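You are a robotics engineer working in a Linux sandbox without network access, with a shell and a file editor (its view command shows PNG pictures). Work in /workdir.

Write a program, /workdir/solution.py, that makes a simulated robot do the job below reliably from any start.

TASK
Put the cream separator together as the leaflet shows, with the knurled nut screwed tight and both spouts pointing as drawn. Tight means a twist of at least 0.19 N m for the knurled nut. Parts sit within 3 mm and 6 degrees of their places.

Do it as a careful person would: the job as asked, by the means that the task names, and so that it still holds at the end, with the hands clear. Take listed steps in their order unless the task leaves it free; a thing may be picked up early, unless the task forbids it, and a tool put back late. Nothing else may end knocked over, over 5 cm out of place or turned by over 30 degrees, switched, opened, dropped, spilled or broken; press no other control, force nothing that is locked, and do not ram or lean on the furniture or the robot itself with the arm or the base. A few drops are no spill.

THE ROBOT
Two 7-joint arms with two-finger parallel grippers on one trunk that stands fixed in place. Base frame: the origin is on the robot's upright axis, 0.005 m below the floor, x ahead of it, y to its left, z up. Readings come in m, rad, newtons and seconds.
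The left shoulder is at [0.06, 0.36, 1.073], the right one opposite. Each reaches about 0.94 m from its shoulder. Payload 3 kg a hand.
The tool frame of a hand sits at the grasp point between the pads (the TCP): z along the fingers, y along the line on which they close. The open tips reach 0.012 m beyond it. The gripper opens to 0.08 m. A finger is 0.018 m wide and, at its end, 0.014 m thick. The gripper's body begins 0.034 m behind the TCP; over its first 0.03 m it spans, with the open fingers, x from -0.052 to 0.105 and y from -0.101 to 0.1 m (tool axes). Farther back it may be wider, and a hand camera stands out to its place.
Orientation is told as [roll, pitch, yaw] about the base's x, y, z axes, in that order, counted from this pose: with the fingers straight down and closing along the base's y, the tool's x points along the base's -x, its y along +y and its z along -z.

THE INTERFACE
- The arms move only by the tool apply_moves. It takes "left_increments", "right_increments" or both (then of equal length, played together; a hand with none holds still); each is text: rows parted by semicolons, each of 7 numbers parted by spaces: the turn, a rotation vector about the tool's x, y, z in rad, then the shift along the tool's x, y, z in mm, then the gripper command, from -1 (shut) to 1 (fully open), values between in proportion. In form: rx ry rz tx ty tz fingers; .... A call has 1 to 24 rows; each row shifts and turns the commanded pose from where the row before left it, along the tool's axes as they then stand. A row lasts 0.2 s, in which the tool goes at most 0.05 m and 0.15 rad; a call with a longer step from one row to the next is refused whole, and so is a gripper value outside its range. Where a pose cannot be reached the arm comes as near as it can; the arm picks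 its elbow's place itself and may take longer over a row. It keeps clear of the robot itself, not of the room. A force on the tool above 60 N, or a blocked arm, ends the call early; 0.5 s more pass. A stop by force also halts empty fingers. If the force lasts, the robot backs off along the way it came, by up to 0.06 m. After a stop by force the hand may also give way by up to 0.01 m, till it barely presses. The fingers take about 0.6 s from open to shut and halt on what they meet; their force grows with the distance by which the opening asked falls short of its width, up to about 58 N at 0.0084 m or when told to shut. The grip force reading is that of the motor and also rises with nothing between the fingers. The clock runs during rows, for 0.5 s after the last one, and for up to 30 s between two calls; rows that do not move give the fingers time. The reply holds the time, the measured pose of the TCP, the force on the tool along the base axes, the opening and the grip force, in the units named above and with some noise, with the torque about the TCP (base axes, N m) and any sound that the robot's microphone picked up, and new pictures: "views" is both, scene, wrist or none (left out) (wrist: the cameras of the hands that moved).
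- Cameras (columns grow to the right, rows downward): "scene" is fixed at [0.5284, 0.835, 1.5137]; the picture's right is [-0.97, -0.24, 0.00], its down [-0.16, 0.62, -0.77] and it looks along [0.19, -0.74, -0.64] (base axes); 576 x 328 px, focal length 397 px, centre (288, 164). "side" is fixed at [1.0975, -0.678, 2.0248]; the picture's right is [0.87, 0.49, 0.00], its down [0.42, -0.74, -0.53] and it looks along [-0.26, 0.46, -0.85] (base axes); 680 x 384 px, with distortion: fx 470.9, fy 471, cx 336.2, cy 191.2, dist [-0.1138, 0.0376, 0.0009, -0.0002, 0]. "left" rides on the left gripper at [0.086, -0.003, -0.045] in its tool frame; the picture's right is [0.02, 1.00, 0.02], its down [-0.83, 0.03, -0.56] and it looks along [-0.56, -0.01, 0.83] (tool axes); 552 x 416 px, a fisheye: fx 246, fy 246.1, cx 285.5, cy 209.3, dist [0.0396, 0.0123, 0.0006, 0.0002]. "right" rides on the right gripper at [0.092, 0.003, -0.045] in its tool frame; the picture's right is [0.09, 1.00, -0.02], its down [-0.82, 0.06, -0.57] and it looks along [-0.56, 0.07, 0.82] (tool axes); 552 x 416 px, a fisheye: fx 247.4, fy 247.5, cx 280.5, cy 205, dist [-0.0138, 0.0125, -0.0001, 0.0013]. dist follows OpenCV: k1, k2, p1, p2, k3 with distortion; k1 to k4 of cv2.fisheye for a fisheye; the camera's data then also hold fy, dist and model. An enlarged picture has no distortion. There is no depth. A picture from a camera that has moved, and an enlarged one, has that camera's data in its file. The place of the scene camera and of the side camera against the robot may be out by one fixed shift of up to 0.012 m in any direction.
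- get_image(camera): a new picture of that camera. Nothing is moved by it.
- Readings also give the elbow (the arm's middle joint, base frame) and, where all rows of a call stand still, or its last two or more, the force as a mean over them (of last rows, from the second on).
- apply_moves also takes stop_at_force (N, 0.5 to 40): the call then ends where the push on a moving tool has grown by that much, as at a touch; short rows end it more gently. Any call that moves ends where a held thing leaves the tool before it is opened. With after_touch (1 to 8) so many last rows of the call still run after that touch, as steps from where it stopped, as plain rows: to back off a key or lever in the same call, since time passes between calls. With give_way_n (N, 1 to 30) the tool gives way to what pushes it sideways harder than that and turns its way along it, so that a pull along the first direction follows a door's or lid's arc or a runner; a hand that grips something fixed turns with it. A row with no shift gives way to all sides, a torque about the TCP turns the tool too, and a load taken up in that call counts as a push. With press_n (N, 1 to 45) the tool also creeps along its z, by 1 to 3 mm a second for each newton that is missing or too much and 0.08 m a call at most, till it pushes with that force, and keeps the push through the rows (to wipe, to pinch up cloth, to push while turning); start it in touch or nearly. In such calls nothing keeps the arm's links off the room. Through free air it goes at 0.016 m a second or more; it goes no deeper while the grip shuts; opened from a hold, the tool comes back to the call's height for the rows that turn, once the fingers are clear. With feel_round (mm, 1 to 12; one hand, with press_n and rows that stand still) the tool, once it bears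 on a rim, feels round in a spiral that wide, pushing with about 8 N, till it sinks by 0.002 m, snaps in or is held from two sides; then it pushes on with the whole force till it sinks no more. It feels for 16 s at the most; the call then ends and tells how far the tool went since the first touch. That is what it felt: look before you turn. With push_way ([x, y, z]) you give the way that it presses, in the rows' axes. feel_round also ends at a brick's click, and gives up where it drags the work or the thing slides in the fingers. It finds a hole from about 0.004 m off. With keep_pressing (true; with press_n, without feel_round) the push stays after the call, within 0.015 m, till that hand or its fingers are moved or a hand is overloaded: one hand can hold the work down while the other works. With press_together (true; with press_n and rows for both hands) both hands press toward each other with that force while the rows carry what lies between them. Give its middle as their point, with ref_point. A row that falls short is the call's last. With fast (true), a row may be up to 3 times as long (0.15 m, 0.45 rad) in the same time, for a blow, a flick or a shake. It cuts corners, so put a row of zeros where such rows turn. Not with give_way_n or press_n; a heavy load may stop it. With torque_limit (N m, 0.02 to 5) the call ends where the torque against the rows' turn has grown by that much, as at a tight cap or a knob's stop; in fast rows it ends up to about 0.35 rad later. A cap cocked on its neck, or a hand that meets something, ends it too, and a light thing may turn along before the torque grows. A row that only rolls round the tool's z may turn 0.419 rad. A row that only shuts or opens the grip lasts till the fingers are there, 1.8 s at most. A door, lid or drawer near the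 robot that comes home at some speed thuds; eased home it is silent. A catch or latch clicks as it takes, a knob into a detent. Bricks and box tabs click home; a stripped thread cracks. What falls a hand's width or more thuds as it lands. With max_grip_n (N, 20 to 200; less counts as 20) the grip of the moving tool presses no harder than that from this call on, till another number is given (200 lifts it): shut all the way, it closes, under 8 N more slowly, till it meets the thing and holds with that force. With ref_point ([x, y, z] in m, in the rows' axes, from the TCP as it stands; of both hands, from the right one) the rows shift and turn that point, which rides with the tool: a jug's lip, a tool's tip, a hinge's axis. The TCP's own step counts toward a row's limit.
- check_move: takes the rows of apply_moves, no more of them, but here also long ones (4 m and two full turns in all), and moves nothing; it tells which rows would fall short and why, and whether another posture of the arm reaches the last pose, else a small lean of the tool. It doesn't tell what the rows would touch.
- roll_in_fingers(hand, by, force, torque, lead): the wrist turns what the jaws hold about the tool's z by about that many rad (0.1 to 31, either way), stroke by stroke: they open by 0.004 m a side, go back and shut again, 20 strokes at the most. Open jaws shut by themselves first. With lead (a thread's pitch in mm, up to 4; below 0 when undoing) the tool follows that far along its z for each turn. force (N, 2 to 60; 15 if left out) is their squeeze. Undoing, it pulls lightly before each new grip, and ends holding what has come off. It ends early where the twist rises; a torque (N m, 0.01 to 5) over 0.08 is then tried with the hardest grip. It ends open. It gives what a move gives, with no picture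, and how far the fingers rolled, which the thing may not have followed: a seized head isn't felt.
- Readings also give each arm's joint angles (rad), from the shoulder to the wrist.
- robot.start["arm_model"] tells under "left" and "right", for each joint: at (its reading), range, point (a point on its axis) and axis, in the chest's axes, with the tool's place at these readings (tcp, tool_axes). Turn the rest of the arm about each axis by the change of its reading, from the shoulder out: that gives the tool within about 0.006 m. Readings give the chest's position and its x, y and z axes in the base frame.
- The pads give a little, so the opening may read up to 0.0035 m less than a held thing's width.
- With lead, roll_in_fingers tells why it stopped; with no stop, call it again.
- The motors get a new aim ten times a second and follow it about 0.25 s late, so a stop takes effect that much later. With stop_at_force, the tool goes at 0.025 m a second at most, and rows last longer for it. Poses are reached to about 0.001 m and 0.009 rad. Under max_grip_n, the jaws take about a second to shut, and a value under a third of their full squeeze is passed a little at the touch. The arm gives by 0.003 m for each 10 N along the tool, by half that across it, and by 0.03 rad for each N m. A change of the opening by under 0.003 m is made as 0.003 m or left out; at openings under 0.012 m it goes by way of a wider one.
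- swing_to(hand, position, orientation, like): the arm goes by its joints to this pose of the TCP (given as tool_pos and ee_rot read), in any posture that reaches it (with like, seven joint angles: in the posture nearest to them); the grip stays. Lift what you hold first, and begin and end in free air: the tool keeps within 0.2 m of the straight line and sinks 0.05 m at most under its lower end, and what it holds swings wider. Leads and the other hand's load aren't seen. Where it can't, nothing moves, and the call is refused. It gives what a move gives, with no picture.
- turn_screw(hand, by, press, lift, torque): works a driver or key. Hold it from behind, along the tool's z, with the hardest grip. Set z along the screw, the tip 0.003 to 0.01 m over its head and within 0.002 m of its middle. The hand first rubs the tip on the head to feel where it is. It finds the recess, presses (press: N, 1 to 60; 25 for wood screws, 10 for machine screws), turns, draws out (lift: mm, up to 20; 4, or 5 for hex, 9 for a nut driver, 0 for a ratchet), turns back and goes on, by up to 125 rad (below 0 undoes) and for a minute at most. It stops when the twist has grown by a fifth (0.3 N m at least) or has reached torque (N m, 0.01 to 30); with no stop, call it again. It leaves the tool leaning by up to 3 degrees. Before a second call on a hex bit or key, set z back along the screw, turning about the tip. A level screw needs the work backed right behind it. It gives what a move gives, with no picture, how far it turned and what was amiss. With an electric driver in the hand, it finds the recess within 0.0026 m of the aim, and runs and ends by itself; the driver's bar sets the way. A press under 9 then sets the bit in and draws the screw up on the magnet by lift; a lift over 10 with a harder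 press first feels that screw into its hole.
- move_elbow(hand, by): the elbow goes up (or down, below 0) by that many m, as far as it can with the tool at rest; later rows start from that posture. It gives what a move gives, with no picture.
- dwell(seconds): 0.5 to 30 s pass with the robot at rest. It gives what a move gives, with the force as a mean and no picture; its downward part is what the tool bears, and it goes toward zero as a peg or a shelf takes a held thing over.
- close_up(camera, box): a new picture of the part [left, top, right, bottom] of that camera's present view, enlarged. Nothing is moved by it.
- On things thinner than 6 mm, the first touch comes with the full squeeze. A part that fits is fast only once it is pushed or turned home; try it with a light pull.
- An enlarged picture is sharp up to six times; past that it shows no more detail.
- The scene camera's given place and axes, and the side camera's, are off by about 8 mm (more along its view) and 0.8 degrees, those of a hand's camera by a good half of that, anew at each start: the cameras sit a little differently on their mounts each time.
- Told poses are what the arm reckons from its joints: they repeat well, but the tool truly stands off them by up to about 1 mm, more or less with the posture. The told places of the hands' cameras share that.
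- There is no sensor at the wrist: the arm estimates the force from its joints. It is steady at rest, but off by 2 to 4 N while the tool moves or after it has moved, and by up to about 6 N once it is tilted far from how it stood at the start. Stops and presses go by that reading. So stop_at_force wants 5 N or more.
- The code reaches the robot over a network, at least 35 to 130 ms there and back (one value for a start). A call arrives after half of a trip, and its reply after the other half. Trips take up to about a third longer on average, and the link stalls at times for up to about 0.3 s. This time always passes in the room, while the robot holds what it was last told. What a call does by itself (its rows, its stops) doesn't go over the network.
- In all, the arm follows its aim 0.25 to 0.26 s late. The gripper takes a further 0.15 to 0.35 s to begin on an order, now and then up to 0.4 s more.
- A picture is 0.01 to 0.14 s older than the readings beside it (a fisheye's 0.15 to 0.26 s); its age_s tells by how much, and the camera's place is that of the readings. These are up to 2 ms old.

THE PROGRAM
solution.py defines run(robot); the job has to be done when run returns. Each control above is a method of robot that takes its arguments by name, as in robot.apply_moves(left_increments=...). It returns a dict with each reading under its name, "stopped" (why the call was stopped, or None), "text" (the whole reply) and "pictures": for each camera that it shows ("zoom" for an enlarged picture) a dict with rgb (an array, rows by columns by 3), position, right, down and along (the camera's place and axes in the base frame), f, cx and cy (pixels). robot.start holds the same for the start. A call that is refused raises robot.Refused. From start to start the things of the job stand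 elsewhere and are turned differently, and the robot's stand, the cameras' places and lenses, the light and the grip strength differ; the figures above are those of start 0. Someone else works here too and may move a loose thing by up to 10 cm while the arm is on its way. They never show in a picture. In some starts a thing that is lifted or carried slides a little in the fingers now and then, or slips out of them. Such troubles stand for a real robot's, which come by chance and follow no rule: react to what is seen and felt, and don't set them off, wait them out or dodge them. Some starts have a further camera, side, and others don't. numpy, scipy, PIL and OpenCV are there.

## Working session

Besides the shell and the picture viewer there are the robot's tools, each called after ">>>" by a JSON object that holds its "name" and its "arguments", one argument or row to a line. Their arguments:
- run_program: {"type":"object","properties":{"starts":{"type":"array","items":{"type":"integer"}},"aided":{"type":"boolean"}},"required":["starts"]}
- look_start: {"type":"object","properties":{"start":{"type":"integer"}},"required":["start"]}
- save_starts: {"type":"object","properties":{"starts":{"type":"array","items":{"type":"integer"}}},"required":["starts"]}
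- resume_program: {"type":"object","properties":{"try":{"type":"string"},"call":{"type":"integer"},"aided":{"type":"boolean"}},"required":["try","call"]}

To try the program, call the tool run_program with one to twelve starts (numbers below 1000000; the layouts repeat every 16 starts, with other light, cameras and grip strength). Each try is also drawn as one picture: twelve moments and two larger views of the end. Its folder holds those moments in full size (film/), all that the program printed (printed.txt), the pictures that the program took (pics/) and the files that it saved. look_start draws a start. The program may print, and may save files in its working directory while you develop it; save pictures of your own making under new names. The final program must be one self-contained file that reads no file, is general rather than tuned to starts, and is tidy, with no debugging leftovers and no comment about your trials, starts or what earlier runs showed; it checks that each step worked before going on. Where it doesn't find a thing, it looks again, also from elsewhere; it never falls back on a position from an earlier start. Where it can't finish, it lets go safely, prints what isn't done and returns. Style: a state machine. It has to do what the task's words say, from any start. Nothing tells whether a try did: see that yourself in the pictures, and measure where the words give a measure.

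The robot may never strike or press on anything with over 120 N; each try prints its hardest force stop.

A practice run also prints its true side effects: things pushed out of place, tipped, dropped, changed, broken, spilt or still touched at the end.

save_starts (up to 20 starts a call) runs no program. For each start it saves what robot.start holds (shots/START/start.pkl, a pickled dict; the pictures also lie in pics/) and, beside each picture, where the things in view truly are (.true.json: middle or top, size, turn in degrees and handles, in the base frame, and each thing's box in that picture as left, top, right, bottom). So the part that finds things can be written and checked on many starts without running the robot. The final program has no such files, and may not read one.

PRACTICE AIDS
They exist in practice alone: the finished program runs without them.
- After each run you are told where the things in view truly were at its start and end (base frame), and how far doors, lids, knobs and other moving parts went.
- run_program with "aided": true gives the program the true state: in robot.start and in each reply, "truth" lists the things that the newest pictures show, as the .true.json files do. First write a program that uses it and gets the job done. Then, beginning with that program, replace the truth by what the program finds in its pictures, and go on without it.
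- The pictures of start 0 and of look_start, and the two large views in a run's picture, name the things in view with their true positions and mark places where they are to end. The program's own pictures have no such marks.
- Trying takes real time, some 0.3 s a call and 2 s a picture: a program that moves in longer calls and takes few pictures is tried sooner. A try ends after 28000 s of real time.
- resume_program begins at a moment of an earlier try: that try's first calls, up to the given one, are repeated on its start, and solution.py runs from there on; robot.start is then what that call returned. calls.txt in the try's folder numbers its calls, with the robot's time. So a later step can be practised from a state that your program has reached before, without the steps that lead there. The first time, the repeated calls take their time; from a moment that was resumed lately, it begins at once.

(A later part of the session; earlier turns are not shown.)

```bash
cd /workdir/dev && sed -n 1,480p src/50_job.py
```

```text
# ---------------------------------------------------------------------------------------------
# The job
# ---------------------------------------------------------------------------------------------

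@dataclass(eq=False)
class Step:
    """One picture of the leaflet. Heights are those of the part's foot, in mm over the table."""
    shape: Shape
    onto: Shape                     # the part that centres it
    seat: float
    clear: float                    # above this height it passes over all that is built
    slack: float = 0.0              # so much higher it may stand till the nut has drawn it down


STEPS = [
    Step(BOWL, BASE, 72, 88),
    Step(RING, BOWL, 80.4, 158),
    *(Step(DISC, BOWL, 82 + 4.35 * i, 146, 0.75 * i) for i in range(4)),
    Step(TOP_DISC, BOWL, 99.4, 146, 2.5),
    Step(HOOD, BOWL, 84, 146),
    Step(NUT, BOWL, 134, 146),
    Step(MILK, BASE, 66, 146),
    Step(CREAM, MILK, 112, 146),
    Step(CHAMBER, CREAM, 142, 148),
    Step(FLOAT, CHAMBER, 155, 188),
    Step(TANK, CHAMBER, 182, 188),
    Step(PLUG, TANK, 186, 261),
]
SPINDLE_FLATS, RING_RELEASE, THREAD_START, TUBE_TOP, PLUG_ENTERED = 84, 96.7, 139, 146, 209.5
LEVELS = {DISC: 19, TOP_DISC: 19, RING: 19, NUT: 10, PLUG: 10}      # on the drying board
ALL_LEVELS = np.array([0, 10, 19])
SUPPORTS = {DISC: [(0, 0, 13, 37), *product((-19, 19), (-92, -55, -17, 20), (26,), (10,))],
            TOP_DISC: [(0, 0, 13, 37), (-225, 0, 13, 37)],
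            RING: [(0, 0, 36, 19)]}                                 # columns: x, y, radius, top
ALL_ROUND = np.radians(np.arange(0, 360, 7.5))
USUAL_TABLE = 0.74
SURVEY_SPOTS = [(0.6, 0.15), (0.86, 0.15), (0.86, 0.45), (0.6, 0.45)]       # mirrored on the right
BASE_VIEWS = [(0.34, 0, 0.3, 0), (0.21, 1.3, 0, 0), (0.3, 0.7, -0.3, 0), (0.2, 0.2, -0.15, 0.1),
              (0.18, 0, 0, 0), (0.2, -0.2, -0.15, -0.1), (0.3, -0.7, -0.3, 0), (0.21, -1.3, 0, 0)]
LOOKING_HEIGHTS = (0.08, 0.02)      # of the fingertips over a part that is about to be taken
FULL_GRIP = 200
RING_SQUEEZE = 0.0016
PLUG_PUSH = 50                      # newtons, as the plug is a push fit
RING_LEAN = 0.5                     # keeps the hand off the bowl's tube when it lays the ring in
NUT_TORQUE, NUT_PITCH = 0.32, 1.5   # well over the 0.19 N m asked, as the torque reading is coarse
DOUBTFUL = 0.3                      # the match of a bent or half hidden thing
SEEN = 0.35                         # the least match for a thing where it is expected
FOUND = 0.45                        # the least match for a thing anywhere else
SURE = 0.7                          # a match that needs no second look
MOST_TWIST = 0.075                  # against the heading that the leaflet draws
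MOST_SETBACKS = 12                  # in one step


@dataclass(eq=False)
class Grip:
    hand: Hand
    hold: Hold
    tool: np.ndarray                # the tool's pose when the jaws shut
    held: np.ndarray                # the part's pose in the tool frame
    opening: float                  # the jaws' opening on the way in
    shut: bool = False              # they have been shut on the part and not opened since

    def over(self, part, gap):
        """The tool's pose raised till the fingertips are that far above the part."""
        return shift(z=part.top + TIP + gap - self.tool[2, 3]) @ self.tool


class Assembly:
    """The state machine. Each state is a method that returns the next state."""

    def __init__(self, robot):
        self.robot = robot
        self.hands = [Hand(robot, "right"), Hand(robot, "left")]
        self.hand = self.hands[0]
        self.size, self.table = MM, USUAL_TABLE
        self.heading = 0.0          # of the base
        self.rails = None           # heading of the drying board and of the rails under the ring
        self.table_top = None       # the area between the parts, which is known to be table
        self.drawn = {}             # headings on the leaflet, counted from the base's
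        self.first_seen = {}        # the first pictures of the table, by hand and spot
        self.todo, self.to_review = list(STEPS), [MILK, CREAM]
        self.built, self.loose, self.fixtures = [], [], []
        self.part = self.grip = self.goal = None
        self.setbacks, self.failed_grips = 0, []
        self.tight = False          # the nut has been felt to be tight

    def run(self):
        state = self.find_base
        while state:
            state = self.advance(state)

    def advance(self, state):
        try:
            return state()
        except (Setback, self.robot.Refused) as trouble:
            print(f"{state.__name__}: {trouble}")
            return None if state == self.finish else self.again(self.recover)

    def again(self, state):
        """Counts a setback, and goes on with the state unless there have been too many."""
        self.setbacks += 1
        return state if self.setbacks <= MOST_SETBACKS else self.finish

    # ----- Helpers -----

    @property
    def step(self):
        return self.todo[0]

    @property
    def holding(self):
        """Whether a part is in the fingers. The ring is too soft to be felt: it is taken to be."""
        grip = self.grip
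        return bool(grip and grip.shut and (grip.hand.squeezing or self.part.shape is RING))

    def obstacles(self, *without, floor=0.0):
        rows = [[0.7, 0.0, 2.0, self.table + floor]]
        inside = any(body.shape in (FLOAT, PLUG) and apart(body.pose, self.built[0].pose) < 0.01
                     for body in without)
        for body in self.loose if inside else self.built + self.loose:
            if body not in without:
                rows += columns(body)
        return np.array(rows + self.fixtures)

    def built_part(self, shape):
        return next(body for body in self.built if body.shape is shape)

    def neighbours(self, body):
        return [other for other in self.built + self.loose
                if other is not self.part and apart(other.pose, body.pose) < 0.2]

    def use(self, hand):
        """Makes this the working hand and gets the other one out of its way."""
        for other in self.hands:
            if other is not hand and apart(other.aim, other.rest) > 0.02:
                self.hand = other
                self.travel(other.rest)
        self.hand = hand

    def nearest_hand(self, place):
        return min(self.hands, key=lambda hand: np.linalg.norm(hand.shoulder - place)
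                   - 0.05 * (hand is self.hand))

    def travel(self, goal):
        """Takes the hand to the goal; by way of its rest, if the shoulder has to be unwound."""
        hand = self.hand
        if hand.wound_up and not self.holding:
            hand.move(*self.way_over(hand.rest))
            if hand.pose[2, 3] > self.table + 0.35:
                hand.unwind()
        if not hand.move(*self.way_over(goal)):
            raise Setback(f"the {hand.side} arm didn't get there ({hand.reply['stopped'] or 'out of reach'})")

    def way_over(self, goal):
        """Poses up to the goal that clear all in between. A part is carried no higher than need be."""
        hand = self.hand
        way, points, floor = hand.way_to(goal), hand.hull(hand.opening), 90 * self.size
        if self.holding and self.grip.hand is hand:
            points = np.vstack([points, apply(self.grip.held, self.part.hull)])
            way[:-1] = [shift(z=min(0.0, hand.aim[2, 3] - tool[2, 3])) @ tool for tool in way[:-1]]
            floor = (60 if self.part.shape is RING else 15) * self.size
        obstacles, heights = self.obstacles(floor=floor), []
        for tool in way:
            beside, above = gaps(np.vstack([apply(tool, points), hand.forearm(tool)]), obstacles)
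            heights.append(tool[2, 3] + max(0.0, 0.02 - above[beside < 0.02].min()))
        index = np.arange(len(way))
        heights = (heights - 0.04 * np.maximum(abs(index[:, None] - index) - 1, 0)).max(1)
        return [hand.drawn_in(shift(z=z - tool[2, 3]) @ tool) for tool, z in zip(way, heights)] + [goal]

    def view_of(self, target, distance, radius, yaw=0.0, pitch=0.0, aside=0.0):
        """Goes to look at a target, from as near to the asked side as the arm reaches."""
        hand = self.hand
        hand.jaw, obstacles = WIDE_OPEN, self.obstacles()
        for more, share in product((0, 0.07, 0.15, 0.25), (1, 0.7, 0.4, 0)):
            for back in np.arange(0, 0.85 - 0.5 * share, 0.05):
                tool = hand.viewpoint(target, distance + more, hand.bearing(target) + yaw * share,
                                      pitch - back, aside)
                if hand.strain(tool) < 0.6 and hand.room(tool, WIDE_OPEN, obstacles) > 0.015:
                    self.travel(tool)
                    return hand.look(target, radius)
        raise OutOfSight(f"the {hand.side} hand can't get a view of the place")

    def tool_at(self, height):
        """The tool's pose with the held part on the separator's axis, its foot at that height."""
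        return self.goal @ shift(z=height * self.size) @ inverse(self.grip.held)

    def foot_height(self):
        return ((self.hand.pose @ self.grip.held)[2, 3] - self.goal[2, 3]) / self.size

    # ----- Getting to know the scene -----

    def find_base(self):
        self.use(self.hands[0])
        for y in (-0.05, -0.25, 0.12):
            spot = np.array([0.72, y + 0.01 * self.setbacks, self.table])
            view = self.view_of(spot, 0.52, 0.27, -0.4, 0.2)
            found = [body for size in np.arange(0.88, 1.13, 0.04) * MM
                     for body in candidates(view, [Body(BASE, standing(spot), size)], 0.3, 1)]
            best = best_of(found, 0.45)
            if best:
                self.built, self.size = [best], best.size
                return self.measure_base
        raise Setback("the separator's base wasn't found")

    def measure_base(self):
        """A hand views the base from several sides, and its own fingers, which calibrates it."""
        self.use(next(hand for hand in self.hands if hand.base is None))
        hand, base = self.hand, self.built[0]
        first = hand is self.hands[0]
        sightings = []
        for distance, yaw, pitch, aside in BASE_VIEWS:
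            view = self.view_of(apply(base.drawing, UP * 55), distance, 0.025 + 0.25 * distance,
                                yaw + 0.05 * self.setbacks, pitch, aside)
            sizes = base.size * (1 + steps(0.08 if sightings else 0.12, 0.02))
            seen = search(view, [Body(BASE, base.pose, size) for size in sizes], 0.025)
            seen = refine([view], seen, UPRIGHT)
            if seen.match > SEEN:
                base = seen if first and not sightings else base
                sightings.append((view, seen))
        views = [view for view, _ in sightings]
        if len(views) < len(BASE_VIEWS) - 2:
            raise Setback("the base wasn't seen well enough")
        hand.mount, base, _ = calibrate(sightings, hand.told_mount, base)
        mount, base, error = calibrate(sightings + self.see_fingers(), hand.told_mount, base)
        hand.mount = mount if error < 2 else hand.told_mount
        if error >= 2:
            raise Setback("the views of the base don't agree")
        hand.base = base
        if not first:
            return self.survey
        for view in views:
            view.eye = view.tool @ hand.mount
        bolts = best_heading(views, Body(BOLTS, base.pose, base.size), np.pi / 2)
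        bolts = refine(views, bolts, ON_ITS_AXIS)
        self.built, self.size = [base], base.size
        self.heading, self.table = heading_of(bolts.pose), base.pose[2, 3]
        return self.read_leaflet

    def see_fingers(self):
        hand, sightings = self.hand, []
        for side in (-1, 1):
            view = hand.look(apply(hand.pose, (0, side * 0.05, -0.008)), 0.03)
            view.gripper = []
            seen = search(view, [Body(FINGERS, view.tool, MM)], 0.004, axes=view.eye[:3, :3])
            sightings.append((view, refine([view], seen, UPRIGHT)))
        return [(view, seen) for view, seen in sightings if seen.match > SEEN]

    def read_leaflet(self):
        """Finds the leaflet's view from above and reads the spouts' directions off it."""
        behind = standing(place_of(self.built[0].pose), self.heading)
        for y, yaw, pitch in ((-0.08, -0.3, 0), (0.0, 0.3, 0.2), (-0.2, -0.7, 0.2), (0.15, 0, -0.2)):
            sheet = behind @ shift(0.28, y, 0.04) @ turn(y=-np.pi / 3)
            view = self.view_of(place_of(sheet), 0.42, 0.16, yaw + 0.1 * self.setbacks, pitch)
            plan = best_of([body for size in np.arange(0.24, 0.35, 0.015) * MM
                            for body in candidates(view, [Body(PLAN, sheet, size)], 0.2, 1)], 0.25)
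            if plan is None:
                continue
            view = self.view_of(plan.middle, 0.3, 0.05, yaw, pitch)
            sizes = plan.size * (1 + steps(0.08, 0.02))
            plan = search(view, [Body(PLAN, plan.pose, size) for size in sizes], 0.012)
            plan = refine([view], plan, (0.01, 0.01, 0.01, 0.02, 0.05, 0.15), (), (5, 4, 2.5, 2))
            drawn = {shape: drawn_direction(view, plan, shape.colour) for shape in (MILK, CREAM)}
            if plan.match > SEEN and None not in drawn.values():
                self.drawn = {**drawn, PLUG: np.pi / 2}
                face = apply(plan.pose, grid(np.arange(0, 0.3, 0.05), np.arange(-0.04, 0.42, 0.04)))
                self.fixtures += [[x + 0.025, y, 0.04, z] for x, y, z in face]
                return self.measure_base
        raise Setback("the spouts' directions couldn't be read off the leaflet")

    def overview(self, hand, x, y):
        """A picture of the table round a spot, always from the same place."""
        self.use(hand)
        spot = np.array([x, y, self.table + 0.03])
        return self.view_of(spot, 0.48, 0.21, -hand.bearing(spot), 1.04 - 1.15 * x)

    def survey(self):
        """Looks the table over and notes where each loose part stands."""
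        wanted, found = [step.shape for step in self.todo], []
        for hand in sorted(self.hands, key=lambda hand: hand is not self.hand):
            for x, y in np.multiply(SURVEY_SPOTS, (1, hand.outward)) - (0, 0.02):
                view = self.overview(hand, x, y)
                self.first_seen.setdefault((hand, x, y), deepcopy(view))
                for shape in dict.fromkeys(wanted):
                    guess = Body(shape, shift(x, y, self.table + LEVELS.get(shape, 0) * self.size), self.size)
                    found += candidates(view, upright(guess), 0.22, 8 if shape in LEVELS else 2, self.built)
        known, self.loose = self.loose, []

        def doubt(body):
            return -body.match - any(old.shape is body.shape and apart(old.pose, body.pose) < 0.005 for old in known)

        for body in sorted(found, key=doubt):
            if body.shape in wanted and body.match > SEEN and stands_free(body, self.loose):
                with suppress(OutOfSight):
                    seen = body if body.match > SURE else self.confirm([body])
                    if seen.match > FOUND:
                        wanted.remove(seen.shape)
                        self.loose.append(seen)
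        return self.map_board if self.rails is None else self.choose

    def map_board(self):
        """Tells from the parts on the drying board where it is, with its pegs and rails."""
        discs = [place_of(body.pose) for body in self.loose if body.shape is DISC]
        if len(discs) < 2:
            raise Setback("the drying board wasn't found")
        self.rails = np.median([np.arctan2(b[1] - a[1], b[0] - a[0])
                                for a, b in product(discs, discs) if b[1] > a[1]])
        self.table_top = Delaunay([body.middle[:2] for body in self.built + self.loose])
        for body in self.loose:
            for x, y, radius, top in SUPPORTS.get(body.shape, ()):
                place = apply(standing(body.middle, self.rails), np.array([x, y, 0]) * self.size)
                self.fixtures.append([*place[:2], radius * self.size, self.table + top * self.size])
        return self.choose

    def confirm(self, guesses):
        """Looks at a doubtful find from two sides. Gives it as it lies; a match of 0 rules it out."""
        body = guesses[0]
        self.use(self.nearest_hand(body.middle))
        views = [self.view_of(body.middle, 0.2 + body.extent, body.extent + 0.03, yaw + 0.1 * self.setbacks)
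                 for yaw in (0.6, -1.0)]
        others = self.neighbours(body)
        seen = locate(views, guesses, others)
        if tilt_of(seen.pose) < 0.1:
            stands = refine(views, seen.straightened(), UPRIGHT, others)
            seen = stands if stands.match > seen.match - 0.05 else seen
        rests = -0.006 < seen.bottom - self.table < 0.1 and stands_free(seen, others)
        return seen if rests and has_its_colour(views[0], seen) else seen.at(seen.pose)

    def look_for(self):
        """Looks for the part that is due: round its last place first, then all over the table."""
        shape, last = self.step.shape, self.built[0]
        if self.part and self.part.shape is shape:
            last = self.part
            self.loose = [body for body in self.loose if body is not last]
            if apart(last.pose, self.built[0].pose) < 0.1 and self.seen_on_seat():
                return self.check
        finds = []
        for guesses in self.leads(Body(shape, shift(*last.middle[:2], self.table), self.size)):
            with suppress(OutOfSight):
                finds.append(self.confirm(guesses))
            if best_of(finds, FOUND):
                break
        seen = best_of(finds, DOUBTFUL if shape is RING or self.setbacks > 2 else FOUND)
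        if seen is None:
            raise Setback(f"the {shape.name} wasn't found")
        self.part = seen
        self.loose.append(seen)
        return self.choose

    def leads(self, lost):
        """Guesses at a lost part, place by place: standing nearby, fallen over, standing anywhere."""
        yield from self.standing_round(lost)
        spots = sorted(self.first_seen, key=lambda spot: apart(shift(*spot[1:]), lost.pose))
        tried = []
        for hand, x, y in spots:
            places = new_things(self.overview(hand, x, y), self.first_seen[hand, x, y],
                                lost.centred((x, y, self.table + 0.02)), self.built + self.loose)
            for place in sorted(places, key=lambda place: np.linalg.norm(place - lost.middle)):
                if all(np.linalg.norm(place - other) > 0.015 for other in tried):
                    tried.append(place)
                    yield tumbled(lost.centred(place))
        for _, x, y in spots:
            yield from self.standing_round(lost.at(shift(x, y, self.table)))

    def standing_round(self, body):
        self.use(self.nearest_hand(body.middle))
        view = self.view_of(body.middle, 0.42, 0.19, 0.5 * np.sin(2 * self.setbacks - 2), 0.25)
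        guesses = [guess for level in ALL_LEVELS * self.size
                   for guess in upright(body.at(shift(z=level) @ body.pose))]
        found = candidates(view, guesses, 0.2, 12, self.built + self.loose)
        return [[find] for find in sorted(found, key=lambda find: -find.match)[:2] if find.match > 0.55]

    def seen_on_seat(self):
        self.goal = standing(place_of(self.hand.base.pose), heading_of(self.part.pose))
        seated = self.part.at(self.goal @ shift(z=self.step.seat * self.size))
        below = self.built[-1]      # a disc that is already on must not be taken for the lost one
        seen = self.inspect(seated, below.middle[2] + 0.0022 if below.shape is seated.shape else 0.0)
        return seen and seen.match > FOUND

    # ----- Taking a part -----

    def grips(self, hand, part, hold, yaws):
        """Ways to take a part by a hold, each with a cost. The yaws turn about the part's axis."""
        shape = part.shape
        opening = min(WIDE_OPEN, hold.width * part.size + (0.012 if shape is RING else 0.016))
        fingers = shift(z=TIP) @ FINGERS_DOWN
        if tilt_of(part.pose) < 0.2 and not hold.radius:    # the jaws will set it straight
            part = part.straightened()

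        def grip(taken, carried):
            return Grip(hand, hold, part.pose @ taken, inverse(carried), opening)

        for yaw in (0, np.pi) if shape is PLUG and not hold.angle else yaws:
            centre = standing(UP * hold.z * part.size, yaw) @ turn(y=-hold.angle)
            if not hold.radius:
                for lean in steps(shape.lean, 0.075):
                    height = TIP * np.cos(lean) + 0.008 * abs(np.sin(lean)) - 0.006 * np.sin(hold.angle)
                    tool = centre @ shift(z=height) @ turn(y=lean) @ FINGERS_DOWN
                    yield 3 * abs(lean), grip(tool, tool)
                continue
            for side in (-1, 1):
                wall = centre @ shift(y=side * hold.radius * part.size)
                if shape is RING:
                    over_rails = abs(np.cos(heading_of(part.pose) + yaw - self.rails)) > 0.05
                    yield 3 * over_rails, grip(wall @ fingers, wall @ turn(x=-side * RING_LEAN) @ fingers)
                elif not shape.period or abs(wrapped(yaw + side * np.pi / 2)) > 0.55:
                    for lean in np.arange(0, 0.31, 0.05):
                        yield 12 * lean, grip(wall @ turn(x=-side * lean) @ fingers, wall @ fingers)

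    def plan_seating(self, grip):
        """What it costs to put the gripped part on, and the heading at which that is best done."""
        hand, step = grip.hand, self.step
        drawn = self.heading + self.drawn.get(step.shape, 0.0)
        options = []
        for off in np.radians(np.arange(-180, 180, 15)):
            axis = standing(place_of(hand.base.pose), drawn + off)
            tools = [axis @ shift(z=height * self.size) @ inverse(grip.held)
                     for height in (step.seat - 3, step.clear + 30)]
            cost = max(hand.strain(tool) for tool in tools)
            cost += 0.1 * abs(hand.twist(tools[0]) - hand.twist(grip.tool))
            if step.shape.period and abs(wrapped(off, step.shape.period)) > 0.01:
                cost += 3 + abs(wrapped(off, step.shape.period))
            options.append((cost, drawn + off))
        return min(options)

    def plan_grip(self, part, obstacles):
        """The best grip that has room, or None."""
        obstacles = obstacles[gaps(part.middle[None], obstacles)[0][0] < 0.35]
        tilt = tilt_of(part.pose)
        yaws = ALL_ROUND + self.rails - heading_of(part.pose)
        if tilt > 0.2:                                      # the jaws are to close along a level line
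            yaws = np.arctan2(part.pose[2, 1], part.pose[2, 0]) + ALL_ROUND[abs(np.sin(ALL_ROUND)) < 0.2 / tilt]
        options = [(cost + max(hand.strain(grip.tool), hand.strain(shift(z=0.12) @ grip.tool))
                    + 0.2 * (hand is not self.hand) + 3 * (hold.angle > 0), grip)
                   for hand, hold in product(self.hands, part.shape.holds) if abs(hold.angle - tilt) < 1.2
                   for cost, grip in self.grips(hand, part, hold, yaws) if grip.tool[2, 2] < -0.7]
        best, least = None, np.inf
        for cost, grip in sorted(options, key=lambda option: option[0]):
            if cost >= least:
                break
            room = grip.hand.room(grip.tool, grip.opening, obstacles)
            if room < 0.003 - 0.001 * min(self.setbacks, 6):
                continue
            cost += 0.02 / min(room, 0.012) - 0.02 / 0.012
            cost += self.drawbacks(part, grip) if cost < least else 0
            if cost < least:
                best, least = grip, cost
        return best

    def drawbacks(self, part, grip):
        """The costs of a grip that has failed before, meets neighbours or can't reach the seat."""
        others = [body for body in self.built + self.loose
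                  if body is not part and 0.01 < apart(body.pose, part.pose) < 0.2]
        eyes = [place_of(grip.over(part, gap) @ grip.hand.mount) for gap in LOOKING_HEIGHTS]
        failures = sum(np.linalg.norm(turn_of(inverse(tool) @ grip.tool)) < 0.5 for tool in self.failed_grips)
        touches = not clear_of(apply(grip.tool, grip.hand.hull(grip.opening)), others, MM)
        cost = 2 * failures + 4 * touches + 2 * sum(part.share_hidden(eye, others) for eye in eyes)
        return cost + (min(self.plan_seating(grip)[0], 8) if grip.hold is self.step.shape.hold else 0)

    def choose(self):
        """Picks the next part and its grip, or a part that has to be moved aside first."""
        parts = [body for body in self.loose if body.shape is self.step.shape]
        if not parts:
            return self.look_for
        parts.sort(key=lambda body: apart(body.pose, self.built[0].pose))
        for part in chain(self.hemmed_in(), parts, self.in_the_way(parts[0])):
            self.part, self.grip = part, self.plan_grip(part, self.obstacles(part))
            if self.grip:
                return self.approach
        self.part = parts[0]
        return self.draw_near

    def others_near(self, body):
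        return [other for other in self.loose
                if other.shape is not self.step.shape and apart(other.pose, body.pose) < 0.17 + other.radius]

    def in_the_way(self, part):
        """Neighbours without which there would be room to take the part, or to pull it nearer."""
        for plan in (self.plan_grip, self.plan_pull):
            if not plan(part, self.obstacles(part)):
                yield from (body for body in self.others_near(part) if plan(part, self.obstacles(part, body)))
```

```bash
cd /workdir/dev && sed -n 480,947p src/50_job.py
```

```text
                yield from (body for body in self.others_near(part) if plan(part, self.obstacles(part, body)))

    def hemmed_in(self):
        """Loose parts that the next wide part on the separator would leave no room to take."""
        shape, base = self.step.shape, self.built[0]
        seat = standing(apply(base.drawing, UP * self.step.seat), self.heading + self.drawn.get(shape, 0.0))
        seated = Body(shape, seat, self.size)
        obstacles = np.vstack([self.obstacles(*self.loose), columns(seated)]) + (0, 0, 0.003, 0)
        return (body for body in self.others_near(base) if shape.radius > BOWL.radius
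                and not (clear_of(body.points, [seated]) and self.plan_grip(body, obstacles)))

    def plan_pull(self, part, obstacles):
        """A way to pull a part toward a shoulder, as the hand, its first pose and the shift."""
        tilt, obstacles = tilt_of(part.pose), obstacles[1:]
        radius, top = np.multiply(part.shape.rim if tilt < 1 else part.shape.profile[0], part.size)
        if radius < 29 * part.size or np.sin(tilt) > 0.1:   # it would tip over or roll
            return None
        for length, lean, off, hand in product((0.07, 0.04, 0.02), (0.75, 0.6, 0.45),
                                               sorted(steps(0.9, 0.15), key=abs), self.hands):
            frame = standing(place_of(part.pose), hand.bearing(part.middle) + off)
            edge = frame @ shift(0.007 - radius, 0, top - 0.005) @ turn(y=-lean)
            tool, pull = edge @ tool_pose((0.009, 0, TIP), np.pi), shift(*-length * frame[:3, 0])
            if hand.strain(tool) < np.inf and 0.004 < min(
                    hand.room(tool, 0.0, obstacles), hand.room(pull @ tool, 0.0, obstacles),
                    clearance(apply(pull, part.points), obstacles)):
                return hand, tool, pull
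        return None

    def draw_near(self):
        """Hooks the shut fingertips behind the rim of a part that can't be gripped, and pulls."""
        part, plan = self.part, self.plan_pull(self.part, self.obstacles(self.part))
        if plan is None:
            raise Setback(f"the {part.shape.name} can't be reached")
        hand, tool, pull = plan
        self.use(hand)
        hand.jaw = 0.0
        self.travel(shift(z=0.02) @ tool)
        hand.settle(shift(z=0.008) @ tool, within=MM)
        if not hand.feel_to(tool, pace=0.002):
            hand.rise(0.002)
        hand.feel_to(pull @ hand.aim, 15)
        hand.rise(0.03)
        part.pose = pull @ part.pose
        return self.again(self.look_for)

    def approach(self):
        """Goes over the part and measures its place from two heights."""
        part, grip, hand = self.part, self.grip, self.grip.hand
        self.use(hand)
        hand.jaw = grip.opening
        levels = hand.base.pose[2, 3] + ALL_LEVELS * self.size
        others = self.neighbours(part)
        seen, views = part, []
        for go, height in zip((self.travel, hand.move), LOOKING_HEIGHTS):
            go(grip.over(part, height))
            if part.share_hidden(place_of(hand.pose @ hand.mount), others) > 0.6:
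                continue
            span = 0.006 if views else 0.02
            views.append(hand.look(seen.middle, 0.8 * part.extent + span + 0.005))
            seen = search(views[-1], spun(seen, steps(0.1 * bool(part.shape.period), 0.05)), span, others)
            seen = refine(views[-1:], seen, UPRIGHT, others)
            if seen.match < np.clip(0.5 * part.match, 0.2, SEEN):
                self.failed_grips.append(grip.tool)
                raise Setback(f"the {part.shape.name} is no longer where it was")
        if not views:
            return self.take
        seen = refine(views, seen, UPRIGHT, others)
        level = levels[abs(levels - seen.pose[2, 3]).argmin()]
        if abs(level - seen.pose[2, 3]) < 0.003 and tilt_of(seen.pose) < 0.01:
            seen = refine(views, on_level(views[-1], seen, level), ON_ITS_LEVEL, others, (2.5, 2))
        grip.tool = seen.pose @ inverse(part.pose) @ grip.tool
        strayed = np.linalg.norm(seen.middle - part.middle) > 0.006
        part.pose = seen.pose
        return self.choose if strayed else self.take

    def take(self):
        part, grip, hand = self.part, self.grip, self.hand
        self.failed_grips.append(grip.tool)
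        way_out = self.way_out()
        hand.settle(grip.over(part, 0.004), within=0.6 * MM)
        if not (hand.feel_to(grip.tool, 8, 0.005) or hand.feel_to(grip.tool, 8, 0.002)):
            short = hand.pose[2, 3] - grip.tool[2, 3]       # the tips stop on what a low part lies on
            if short > 0.0015 + max(0, -grip.hold.z * part.size) + 0.002 * (tilt_of(part.pose) > 0.01):
                raise Setback(f"the hand met something on its way to the {part.shape.name}")
            grip.held = grip.held @ inverse(part.pose) @ shift(z=-short) @ part.pose
        self.shut(grip)
        self.loose.remove(part)
        if part.shape is PLUG and apart(part.pose, hand.base.pose) < 0.005:
            return self.turn_plug
        if not (all(hand.feel_to(move @ hand.aim, 15) for move in way_out) and hand.rise(0.03)):
            raise Setback(f"the {part.shape.name} didn't come up with the hand")
        return self.carry

    def way_out(self):
        """The shifts that bring the part out from under a spout or the tank, if it stands there."""
        part, grip = self.part, self.grip
        roofs = [body for body in self.built if body.shape in (MILK, CREAM, TANK)]
        if part.bottom > self.table + 0.03 or clear_of(part.points, roofs):
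            return []
        for length, angle in product(np.arange(0.015, 0.1, 0.015), ALL_ROUND[::2]):
            move = shift(length * np.cos(angle), length * np.sin(angle))
            if (clear_of(apply(move, part.points), self.neighbours(part), 0.005)
                    and grip.hand.room(move @ grip.tool, grip.opening, self.obstacles(part)) > 0.002):
                return [shift(z=0.004), move]
        raise Setback(f"the {part.shape.name} can't be brought out from under the separator")

    def shut(self, grip):
        hand, shape = grip.hand, self.part.shape
        if shape is RING:
            hand.set_jaw(RING_SQUEEZE, max_grip_n=FULL_GRIP)
        else:
            hand.set_jaw(0, max_grip_n=FULL_GRIP if grip.hold.radius or shape is PLUG else 40)
            if not (hand.squeezing and -0.005 < hand.opening - grip.hold.width * self.size < 0.003):
                raise Setback(f"the {shape.name} isn't between the fingers")
        grip.shut = True

    def release(self, opening):
        self.grip.shut = False
        self.hand.set_jaw(opening, max_grip_n=FULL_GRIP)

    def see_in_hand(self):
        """Measures how the part sits in the fingers. Gives the picture that shows it."""
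        part, grip, hand = self.part, self.grip, self.hand
        part.pose = hand.pose @ grip.held
        view = hand.look() if grip.hold.radius else hand.look(part.middle, part.extent + 0.012)
        seen = hunt(view, part, HELD_BY_WALL if grip.hold.radius else HELD_ACROSS, view.tool)
        if seen.match < DOUBTFUL or not self.holding:
            raise Setback(f"the {part.shape.name} isn't seen in the hand")
        part.pose, grip.held = seen.pose, inverse(view.tool) @ seen.pose
        return view

    def hand_over(self):
        """Holds a part that had fallen over out to the other hand, which takes it by its top."""
        part, giver, given = self.part, self.hand, self.grip
        taker = next(hand for hand in self.hands if hand is not giver)
        lean = tilt_of(FINGERS_DOWN @ given.held) / 2
        tool = turn(x=-giver.outward * lean) @ tool_pose((0, 0, 0), -giver.outward * np.pi / 2)
        meeting = np.array([0.56, 0.0, max(body.top for body in self.built) + 0.16])
        self.travel(shift(*meeting - part.at(tool @ given.held).middle) @ tool)
        self.see_in_hand()
        fingers = KDTree(apply(giver.pose, giver.hull(given.opening, 0.004)))

        def trouble(option):
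            cost, grip = option
            gap = fingers.query(apply(grip.tool, taker.hull(grip.opening)))[0].min()
            return cost + taker.strain(grip.tool) + 0.3 * abs(taker.twist(grip.tool)) + 0.02 / min(gap, 0.02)

        grip = min(self.grips(taker, part, part.shape.hold, ALL_ROUND[::2]), key=trouble)[1]
        self.hand, taker.jaw = taker, grip.opening
        self.travel(shift(*0.05 * part.pose[:3, 2]) @ grip.tool)
        before = taker.aim
        try:
            seen = hunt(taker.look(part.middle, part.extent + 0.015), part, NEAR_ITS_SEAT, shift(*part.middle))
            grip.tool = (seen if seen.match > 0.4 else part).pose @ inverse(grip.held)
            taker.feel_to(grip.tool, 12)
            self.shut(grip)
        except Setback:
            taker.set_jaw(grip.opening)
            taker.move(before)
            self.use(giver)
            raise
        self.grip = grip
        giver.set_jaw(given.opening)
        giver.move(giver.aim @ shift(z=-0.06), pace=0.02)
        self.use(taker)
        return self.carry

    # ----- Putting it on -----

    def carry(self):
        if self.grip.hold.angle:
            return self.hand_over
        cost, heading = self.plan_seating(self.grip)
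        if self.part.shape is not self.step.shape or cost == np.inf:
            return self.set_down
        self.goal = standing(place_of(self.hand.base.pose), heading)
        above = [self.tool_at(self.step.clear + extra) for extra in (25, 50, 75)]
        reached = [tool for tool in above[1:] if self.hand.strain(tool) < 0.5]
        self.travel(reached[-1] if reached and self.part.shape is TANK else above[0])
        return self.lay_ring if self.part.shape is RING else self.line_up

    def line_up(self):
        """Measures how the part sits in the fingers, and where the part is that it goes onto."""
        hand, by_wall = self.hand, self.grip.hold.radius > 0
        view = self.see_in_hand()
        onto = self.built_part(self.step.onto)
        others = [self.part] + [body for body in self.built if body is not onto]
        if not by_wall:
            view = hand.look(onto.middle, min(0.8 * onto.extent + 0.012, 0.075))
        seen = refine([view], search(view, [onto], 0.002, others), ON_ITS_LEVEL, others)
        if seen.match > (0.5 if by_wall else DOUBTFUL) and apart(seen.pose, self.goal) < 0.004:
            self.goal[:2, 3] = seen.pose[:2, 3]
        return self.set_down if hand.strain(self.tool_at(self.step.seat)) == np.inf else self.lower

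    def lowest_foot(self):
        """How far down the held part goes before the gripper's body meets the bowl's tube."""
        points = apply(inverse(self.grip.held), self.hand.hull(self.hand.opening))
        over_tube = points[np.hypot(points[:, 0], points[:, 1]) < 0.017, 2]
        return TUBE_TOP + (0.003 - over_tube.min(initial=0.06)) / self.size

    def lower(self):
        """Feels the part down onto its seat."""
        shape, hand, step = self.part.shape, self.hand, self.step
        end = {DISC: max(self.lowest_foot(), step.seat + 7), NUT: THREAD_START,
               PLUG: PLUG_ENTERED}.get(shape, step.seat)
        hand.settle(self.tool_at(step.clear + 3), place_of(self.grip.held))
        for force in (6, 12, 12):
            depth = self.foot_height() - end + 2.5 * (shape not in (DISC, PLUG))
            hand.feel_to(shift(z=-depth * self.size) @ hand.aim, force)
            if not self.holding:
                break
            if self.foot_height() < end + (6 if shape in (TOP_DISC, FLOAT) and force > 6 else 2.5):
                return self.press_home if shape is PLUG else self.let_go
            if shape is BOWL:
                return self.find_flats
            if force > 6 and shape is not FLOAT:
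                hand.feel_round()
        raise Setback(f"the {shape.name} didn't go down onto its seat")

    def find_flats(self):
        """The spindle is a hexagon: turns the bowl bit by bit till it slides on."""
        hand = self.hand
        way = -1 if hand.twist(hand.aim) > hand.twist_range.mean() else 1
        for _ in range(7):
            hand.feel_to(self.tool_at(self.step.seat), 14, 0.002)
            if self.foot_height() < SPINDLE_FLATS - 3:
                return self.let_go
            if not self.holding:
                break
            hand.move(self.tool_at(self.step.clear))
            self.goal = self.goal @ turn(z=way * np.pi / 18)
            hand.settle(self.tool_at(self.step.clear), place_of(self.grip.held))
        raise Setback("the bowl bottom didn't go onto the spindle")

    def turn_plug(self):
        """Turns the plug where it sits: pulled at, it would lift the tank with it."""
        plug = self.hand.aim @ self.grip.held
        by = wrapped(self.heading + self.drawn[PLUG] - heading_of(plug), PLUG.period)
        self.hand.move(nudged(self.hand.aim, np.r_[np.zeros(5), by], place_of(plug)))
        return self.press_home

    def press_home(self):
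        """Pushes the plug in, then centres the stack by it, as each joint under it has some play."""
        hand = self.hand
        hand.move(shift(z=-0.016) @ hand.aim, pace=0.004)   # in one go: a halt at the mouth rattles the stack
        hand.push_down(PLUG_PUSH, (self.foot_height() - self.step.seat + 7) * self.size)
        if self.foot_height() > PLUG_ENTERED:
            raise Setback("the tap plug didn't go into its socket")
        self.goal[:2, 3] = hand.base.pose[:2, 3]
        hand.coax(place_of(self.grip.held), place_of(self.goal))
        return self.let_go

    def lay_ring(self):
        """The hand can't follow the ring into the bowl, so it lets go just over the bowl's rim."""
        hand, end = self.hand, self.tool_at(RING_RELEASE)
        outward = unit(end[:3, 2] * (-1, -1, 0))
        hand.settle(shift(*0.002 * outward) @ self.tool_at(self.step.clear), (0, 0, TIP), MM, outward)
        if not (hand.feel_to(end) or hand.feel_to(end, pace=0.002)):
            raise Setback("the hand met something on its way down with the rubber ring")
        hand.settle(end, (0, 0, TIP), side=outward)
        self.release(RING.hold.width * self.size + 0.002)
        hand.move(hand.aim @ shift(z=-0.065), pace=0.02)
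        return self.check

    def let_go(self):
        hold = self.grip.hold
        self.release(hold.width * self.size + (0.004 if hold.radius else 0.012))
        self.hand.rise(0.05)
        return self.screw if self.part.shape is NUT else self.check

    def screw(self):
        """Takes the nut from straight above and turns it till the twist tells that it is tight."""
        height = (THREAD_START + NUT.hold.z) * self.size + TIP
        places = {hand: place_of(hand.base.pose) + UP * height for hand in self.hands}
        places[self.hand] = place_of(self.goal) + UP * height
        tools = {hand: tool_pose(place, hand.bearing(place) + hand.twist_range.mean())
                 for hand, place in places.items()}
        self.use(min(self.hands, key=lambda hand: hand.strain(tools[hand]) + (hand is not self.hand)))
        hand, tool = self.hand, tools[self.hand]
        hand.jaw = NUT.hold.width * self.size + 0.012
        self.travel(shift(z=0.035) @ tool)
        hand.feel_to(tool, pace=0.005)
        hand.settle(tool)
        for _ in range(3):
            hand.read(self.robot.roll_in_fingers(hand=hand.side, by=18, force=25,
                                                 torque=NUT_TORQUE, lead=NUT_PITCH))
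            self.tight = "torque asked" in (hand.reply["stopped"] or "")
            if self.tight:
                break
        hand.aim = hand.pose
        hand.rise(0.04)
        if not self.tight:
            raise Setback("the knurled nut didn't come tight")
        return self.check

    # ----- Checking and putting right -----

    def inspect(self, seated, lowest=0.0):
        """Looks at a part that should be on its seat, if need be from several sides.

        Gives the part as it really sits, or None where it isn't seen there.
        """
        frame, views, seen = shift(*seated.middle), [], None
        lowest = max(lowest, seated.middle[2] - 0.006)
        first = np.clip(self.hand.twist(self.hand.aim), -1.5, 1.5)
        for yaw in (first, first - np.copysign(1.4, first), first - np.copysign(0.7, first)):
            views.append(self.view_of(seated.middle, 0.16 + 1.2 * seated.extent,
                                      seated.extent + 0.012, yaw))
            guess = best_heading(views, seated, 0.3) if seated.shape.period > np.pi else seated
            fits = [hunt(views[-1], guess, NEAR_ITS_SEAT, frame, self.built)]
            if len(views) > 1:
                fits = [refine(views, body, NEAR_ITS_SEAT, self.built, (6, 4, 2.5, 2), frame)
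                        for body in fits + [guess, seen or guess]]
            seen = best_of([body for body in fits if body.middle[2] > lowest
                            and has_its_colour(views[-1], body)], 0.25)
            seen = seen and on_level(views[-1], seen, max(seen.pose[2, 3], seated.pose[2, 3]))
            if seen and self.sits_right(seen, seated, 0.0018):
                break
        return seen

    def sits_right(self, seen, seated, within=0.0026):
        shape = seen.shape
        twist = heading_of(seen.pose) - self.heading - self.drawn.get(shape, 0.0)
        offset = seen.middle - seated.middle
        offset[2] -= np.clip(offset[2], 0, self.step.slack * self.size)
        return (seen.match > SEEN and np.linalg.norm(offset) < within
                and tilt_of(seen.pose) < 0.06 + 0.005 * self.setbacks
                and (not shape.period or abs(wrapped(twist, shape.period)) < MOST_TWIST))

    def check(self):
        part = self.part
        part.pose = self.goal @ shift(z=self.step.seat * self.size)
        seen = self.inspect(part)
        if seen and self.sits_right(seen, part) and (self.tight or part.shape is not NUT):
            self.built.append(seen if part.shape is DISC else part)
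            self.todo.pop(0)
            self.part, self.failed_grips = None, []
            if not self.todo:
                return self.review
            self.setbacks = 0
            return self.choose
        if seen is None:
            raise Setback(f"the {part.shape.name} isn't seen on its seat")
        part.pose = seen.pose
        if part.shape is RING:
            return self.again(self.tuck_ring)
        if part.shape is NUT and part.pose[2, 3] < self.goal[2, 3] + (THREAD_START + 2) * self.size:
            return self.again(self.screw)
        self.loose.append(part)
        return self.again(self.choose)

    def tuck_ring(self):
        """With the side of the shut fingers, pushes in the ring where it lies on the bowl's rim."""
        rim = apply(self.part.drawing, circle(RING.radius, 0)[:, :3]) - place_of(self.goal)
        spot = rim[(np.hypot(rim[:, 0], rim[:, 1]) + rim[:, 2]).argmax()]
        frame = standing(place_of(self.goal), np.arctan2(spot[1], spot[0]))
        tools = [[frame @ turn(z=off) @ shift(radius + 0.009, 0, 90 * self.size + 0.001 + TIP) @ FINGERS_DOWN
                  for radius in (np.hypot(*spot[:2]) + 0.005, 28.5 * self.size)] for off in (0, 0.4, -0.4)]
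        hand, (start, end) = min(product(self.hands, tools), key=lambda way: way[0].strain(way[1][0]) > 0.8)
        self.use(hand)
        hand.jaw = 0.0
        self.travel(shift(z=0.08) @ start)
        hand.feel_to(start, pace=0.005)
        hand.settle(start)
        hand.feel_to(end, pace=0.001)
        hand.move(start, shift(z=0.08) @ start, pace=0.015)
        return self.check

    def review(self):
        """With all parts on, looks whether the next spout still points as drawn."""
        if not self.to_review:
            return self.finish
        spout = self.built_part(self.to_review[0])
        drawn, channel = self.heading + self.drawn[spout.shape], apply(spout.drawing, (80, 0, 20))
        self.use(self.nearest_hand(channel))
        yaw = wrapped(drawn + np.pi - self.hand.bearing(channel)) + 0.4 * np.sin(2 * self.setbacks)
        view = self.view_of(channel, 0.26, 0.1, yaw)
        spout.pose[:2, 3] = self.hand.base.pose[:2, 3]
        others = [body for body in self.built if body is not spout]
        seen = best_heading([view], spout, np.pi / 2)
        seen = refine([view], search(view, spun(seen, steps(0.04, 0.01)), 0.003, others), ON_ITS_LEVEL, others)
        if seen.match < DOUBTFUL:
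            raise Setback(f"the {spout.shape.name} isn't seen on its seat")
        spout.pose = seen.pose
        if abs(wrapped(heading_of(spout.pose) - drawn)) > MOST_TWIST:
            return self.again(self.turn_spout)
        self.to_review.pop(0)
        return self.review

    def turn_spout(self):
        """Takes a spout's channel loosely between the fingers and leads it round."""
        spout = self.built_part(self.to_review[0])
        by = wrapped(self.heading + self.drawn[spout.shape] - heading_of(spout.pose))
        (_, _, floor), (end, half, _) = np.multiply(spout.shape.boxes[0], self.size)
        astride = shift(end - 0.012, 0, floor) @ turn(y=0.6) @ tool_pose(UP * TIP, np.pi)
        arc = [spout.pose @ turn(z=angle) @ astride for angle in np.linspace(0, by, 8)]
        self.use(min(self.hands, key=lambda hand: max(map(hand.strain, arc)) + (hand is not self.hand)))
        hand = self.hand
        hand.jaw = 2 * half + 0.014
        self.travel(shift(z=0.03) @ arc[0])
        if hand.feel_to(arc[0]):
            hand.set_jaw(2 * half + 0.003)
            hand.move(*arc[1:], pace=0.004, stop_at_force=10)
            hand.set_jaw(2 * half + 0.014)
        hand.rise(0.03)
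        self.part, self.todo = self.built.pop(), STEPS[-1:]         # the plug may have turned with it
        return self.check

    def set_down(self):
        """Stands the held part on a free spot of the table, in reach of both arms if there is one."""
        part, grip, hand = self.part, self.grip, self.hand
        finished = [*self.built[0].pose[:2, 3], 133 * self.size, self.table + 0.27]
        obstacles = np.vstack([self.obstacles()[1:], finished])
        spots = grid(np.arange(0.5, 0.9, 0.02), steps(0.5, 0.02), (self.table,))
        spots = spots[self.table_top.find_simplex(spots[:, :2]) >= 0]
        room = gaps(spots, obstacles)[0].min(1) - part.radius
        distance = np.max([np.linalg.norm(spots - hand.shoulder, axis=1) for hand in self.hands], 0)
        ranking = np.argsort(distance - 3 * np.minimum(room, 0.06))
        points = np.vstack([hand.hull(grip.opening), apply(grip.held, part.hull)])
        now = heading_of(hand.pose @ grip.held)
        for spot, off in product(spots[ranking[room[ranking] > 0.015]], sorted(steps(3, 0.5), key=abs)):
            tool = standing(spot, now + off) @ inverse(grip.held)
            if hand.strain(tool) < 0.5 and clearance(apply(tool, points), obstacles) > 0.01:
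                self.travel(shift(z=0.025) @ tool)
                hand.feel_to(shift(z=-0.003) @ tool)
                self.release(grip.opening)
                hand.rise(0.05)
                part.pose = standing(spot, now + off)
                self.loose.append(part)
                return self.again(self.choose)
        raise Setback(f"there is no free spot for the {part.shape.name}")

    def recover(self):
        """After a setback: gets the hand clear and decides where to take the job up again."""
        hand = self.hand
        if self.grip and self.grip.shut and not self.holding:
            self.part.pose, self.grip.shut = self.grip.hand.pose @ self.grip.held, False
        if self.grip and not self.holding:
            hand.set_jaw(max(hand.jaw, self.grip.opening))
        hand.rise(np.clip(self.table + 0.33 - hand.pose[2, 3], 0.0, 0.08))
        if self.holding:
            return self.carry if self.setbacks % 3 or self.grip.hold.angle else self.set_down
        if self.hands[0].base is None:
            return self.find_base
        if not self.drawn:
            return self.read_leaflet
        if self.hands[1].base is None:
            return self.measure_base
        if not self.todo:
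            return self.review
        due = self.part and self.part.shape is self.step.shape
        return self.look_for if due and self.setbacks % 3 else self.survey

    def finish(self):
        for shape in [step.shape for step in self.todo] or self.to_review:
            print(f"Not done: the {shape.name} wasn't seen to sit as drawn.")
        if self.holding and not self.grip.hold.angle:
            with suppress(Setback):
                self.set_down()
        if self.holding:
            self.hand.feel_to(shift(z=self.table - self.hand.aim[2, 3]) @ self.hand.aim)
            self.release(self.grip.opening)
        self.use(self.hand)
        self.travel(self.hand.rest)


def run(robot):
    Assembly(robot).run()
```

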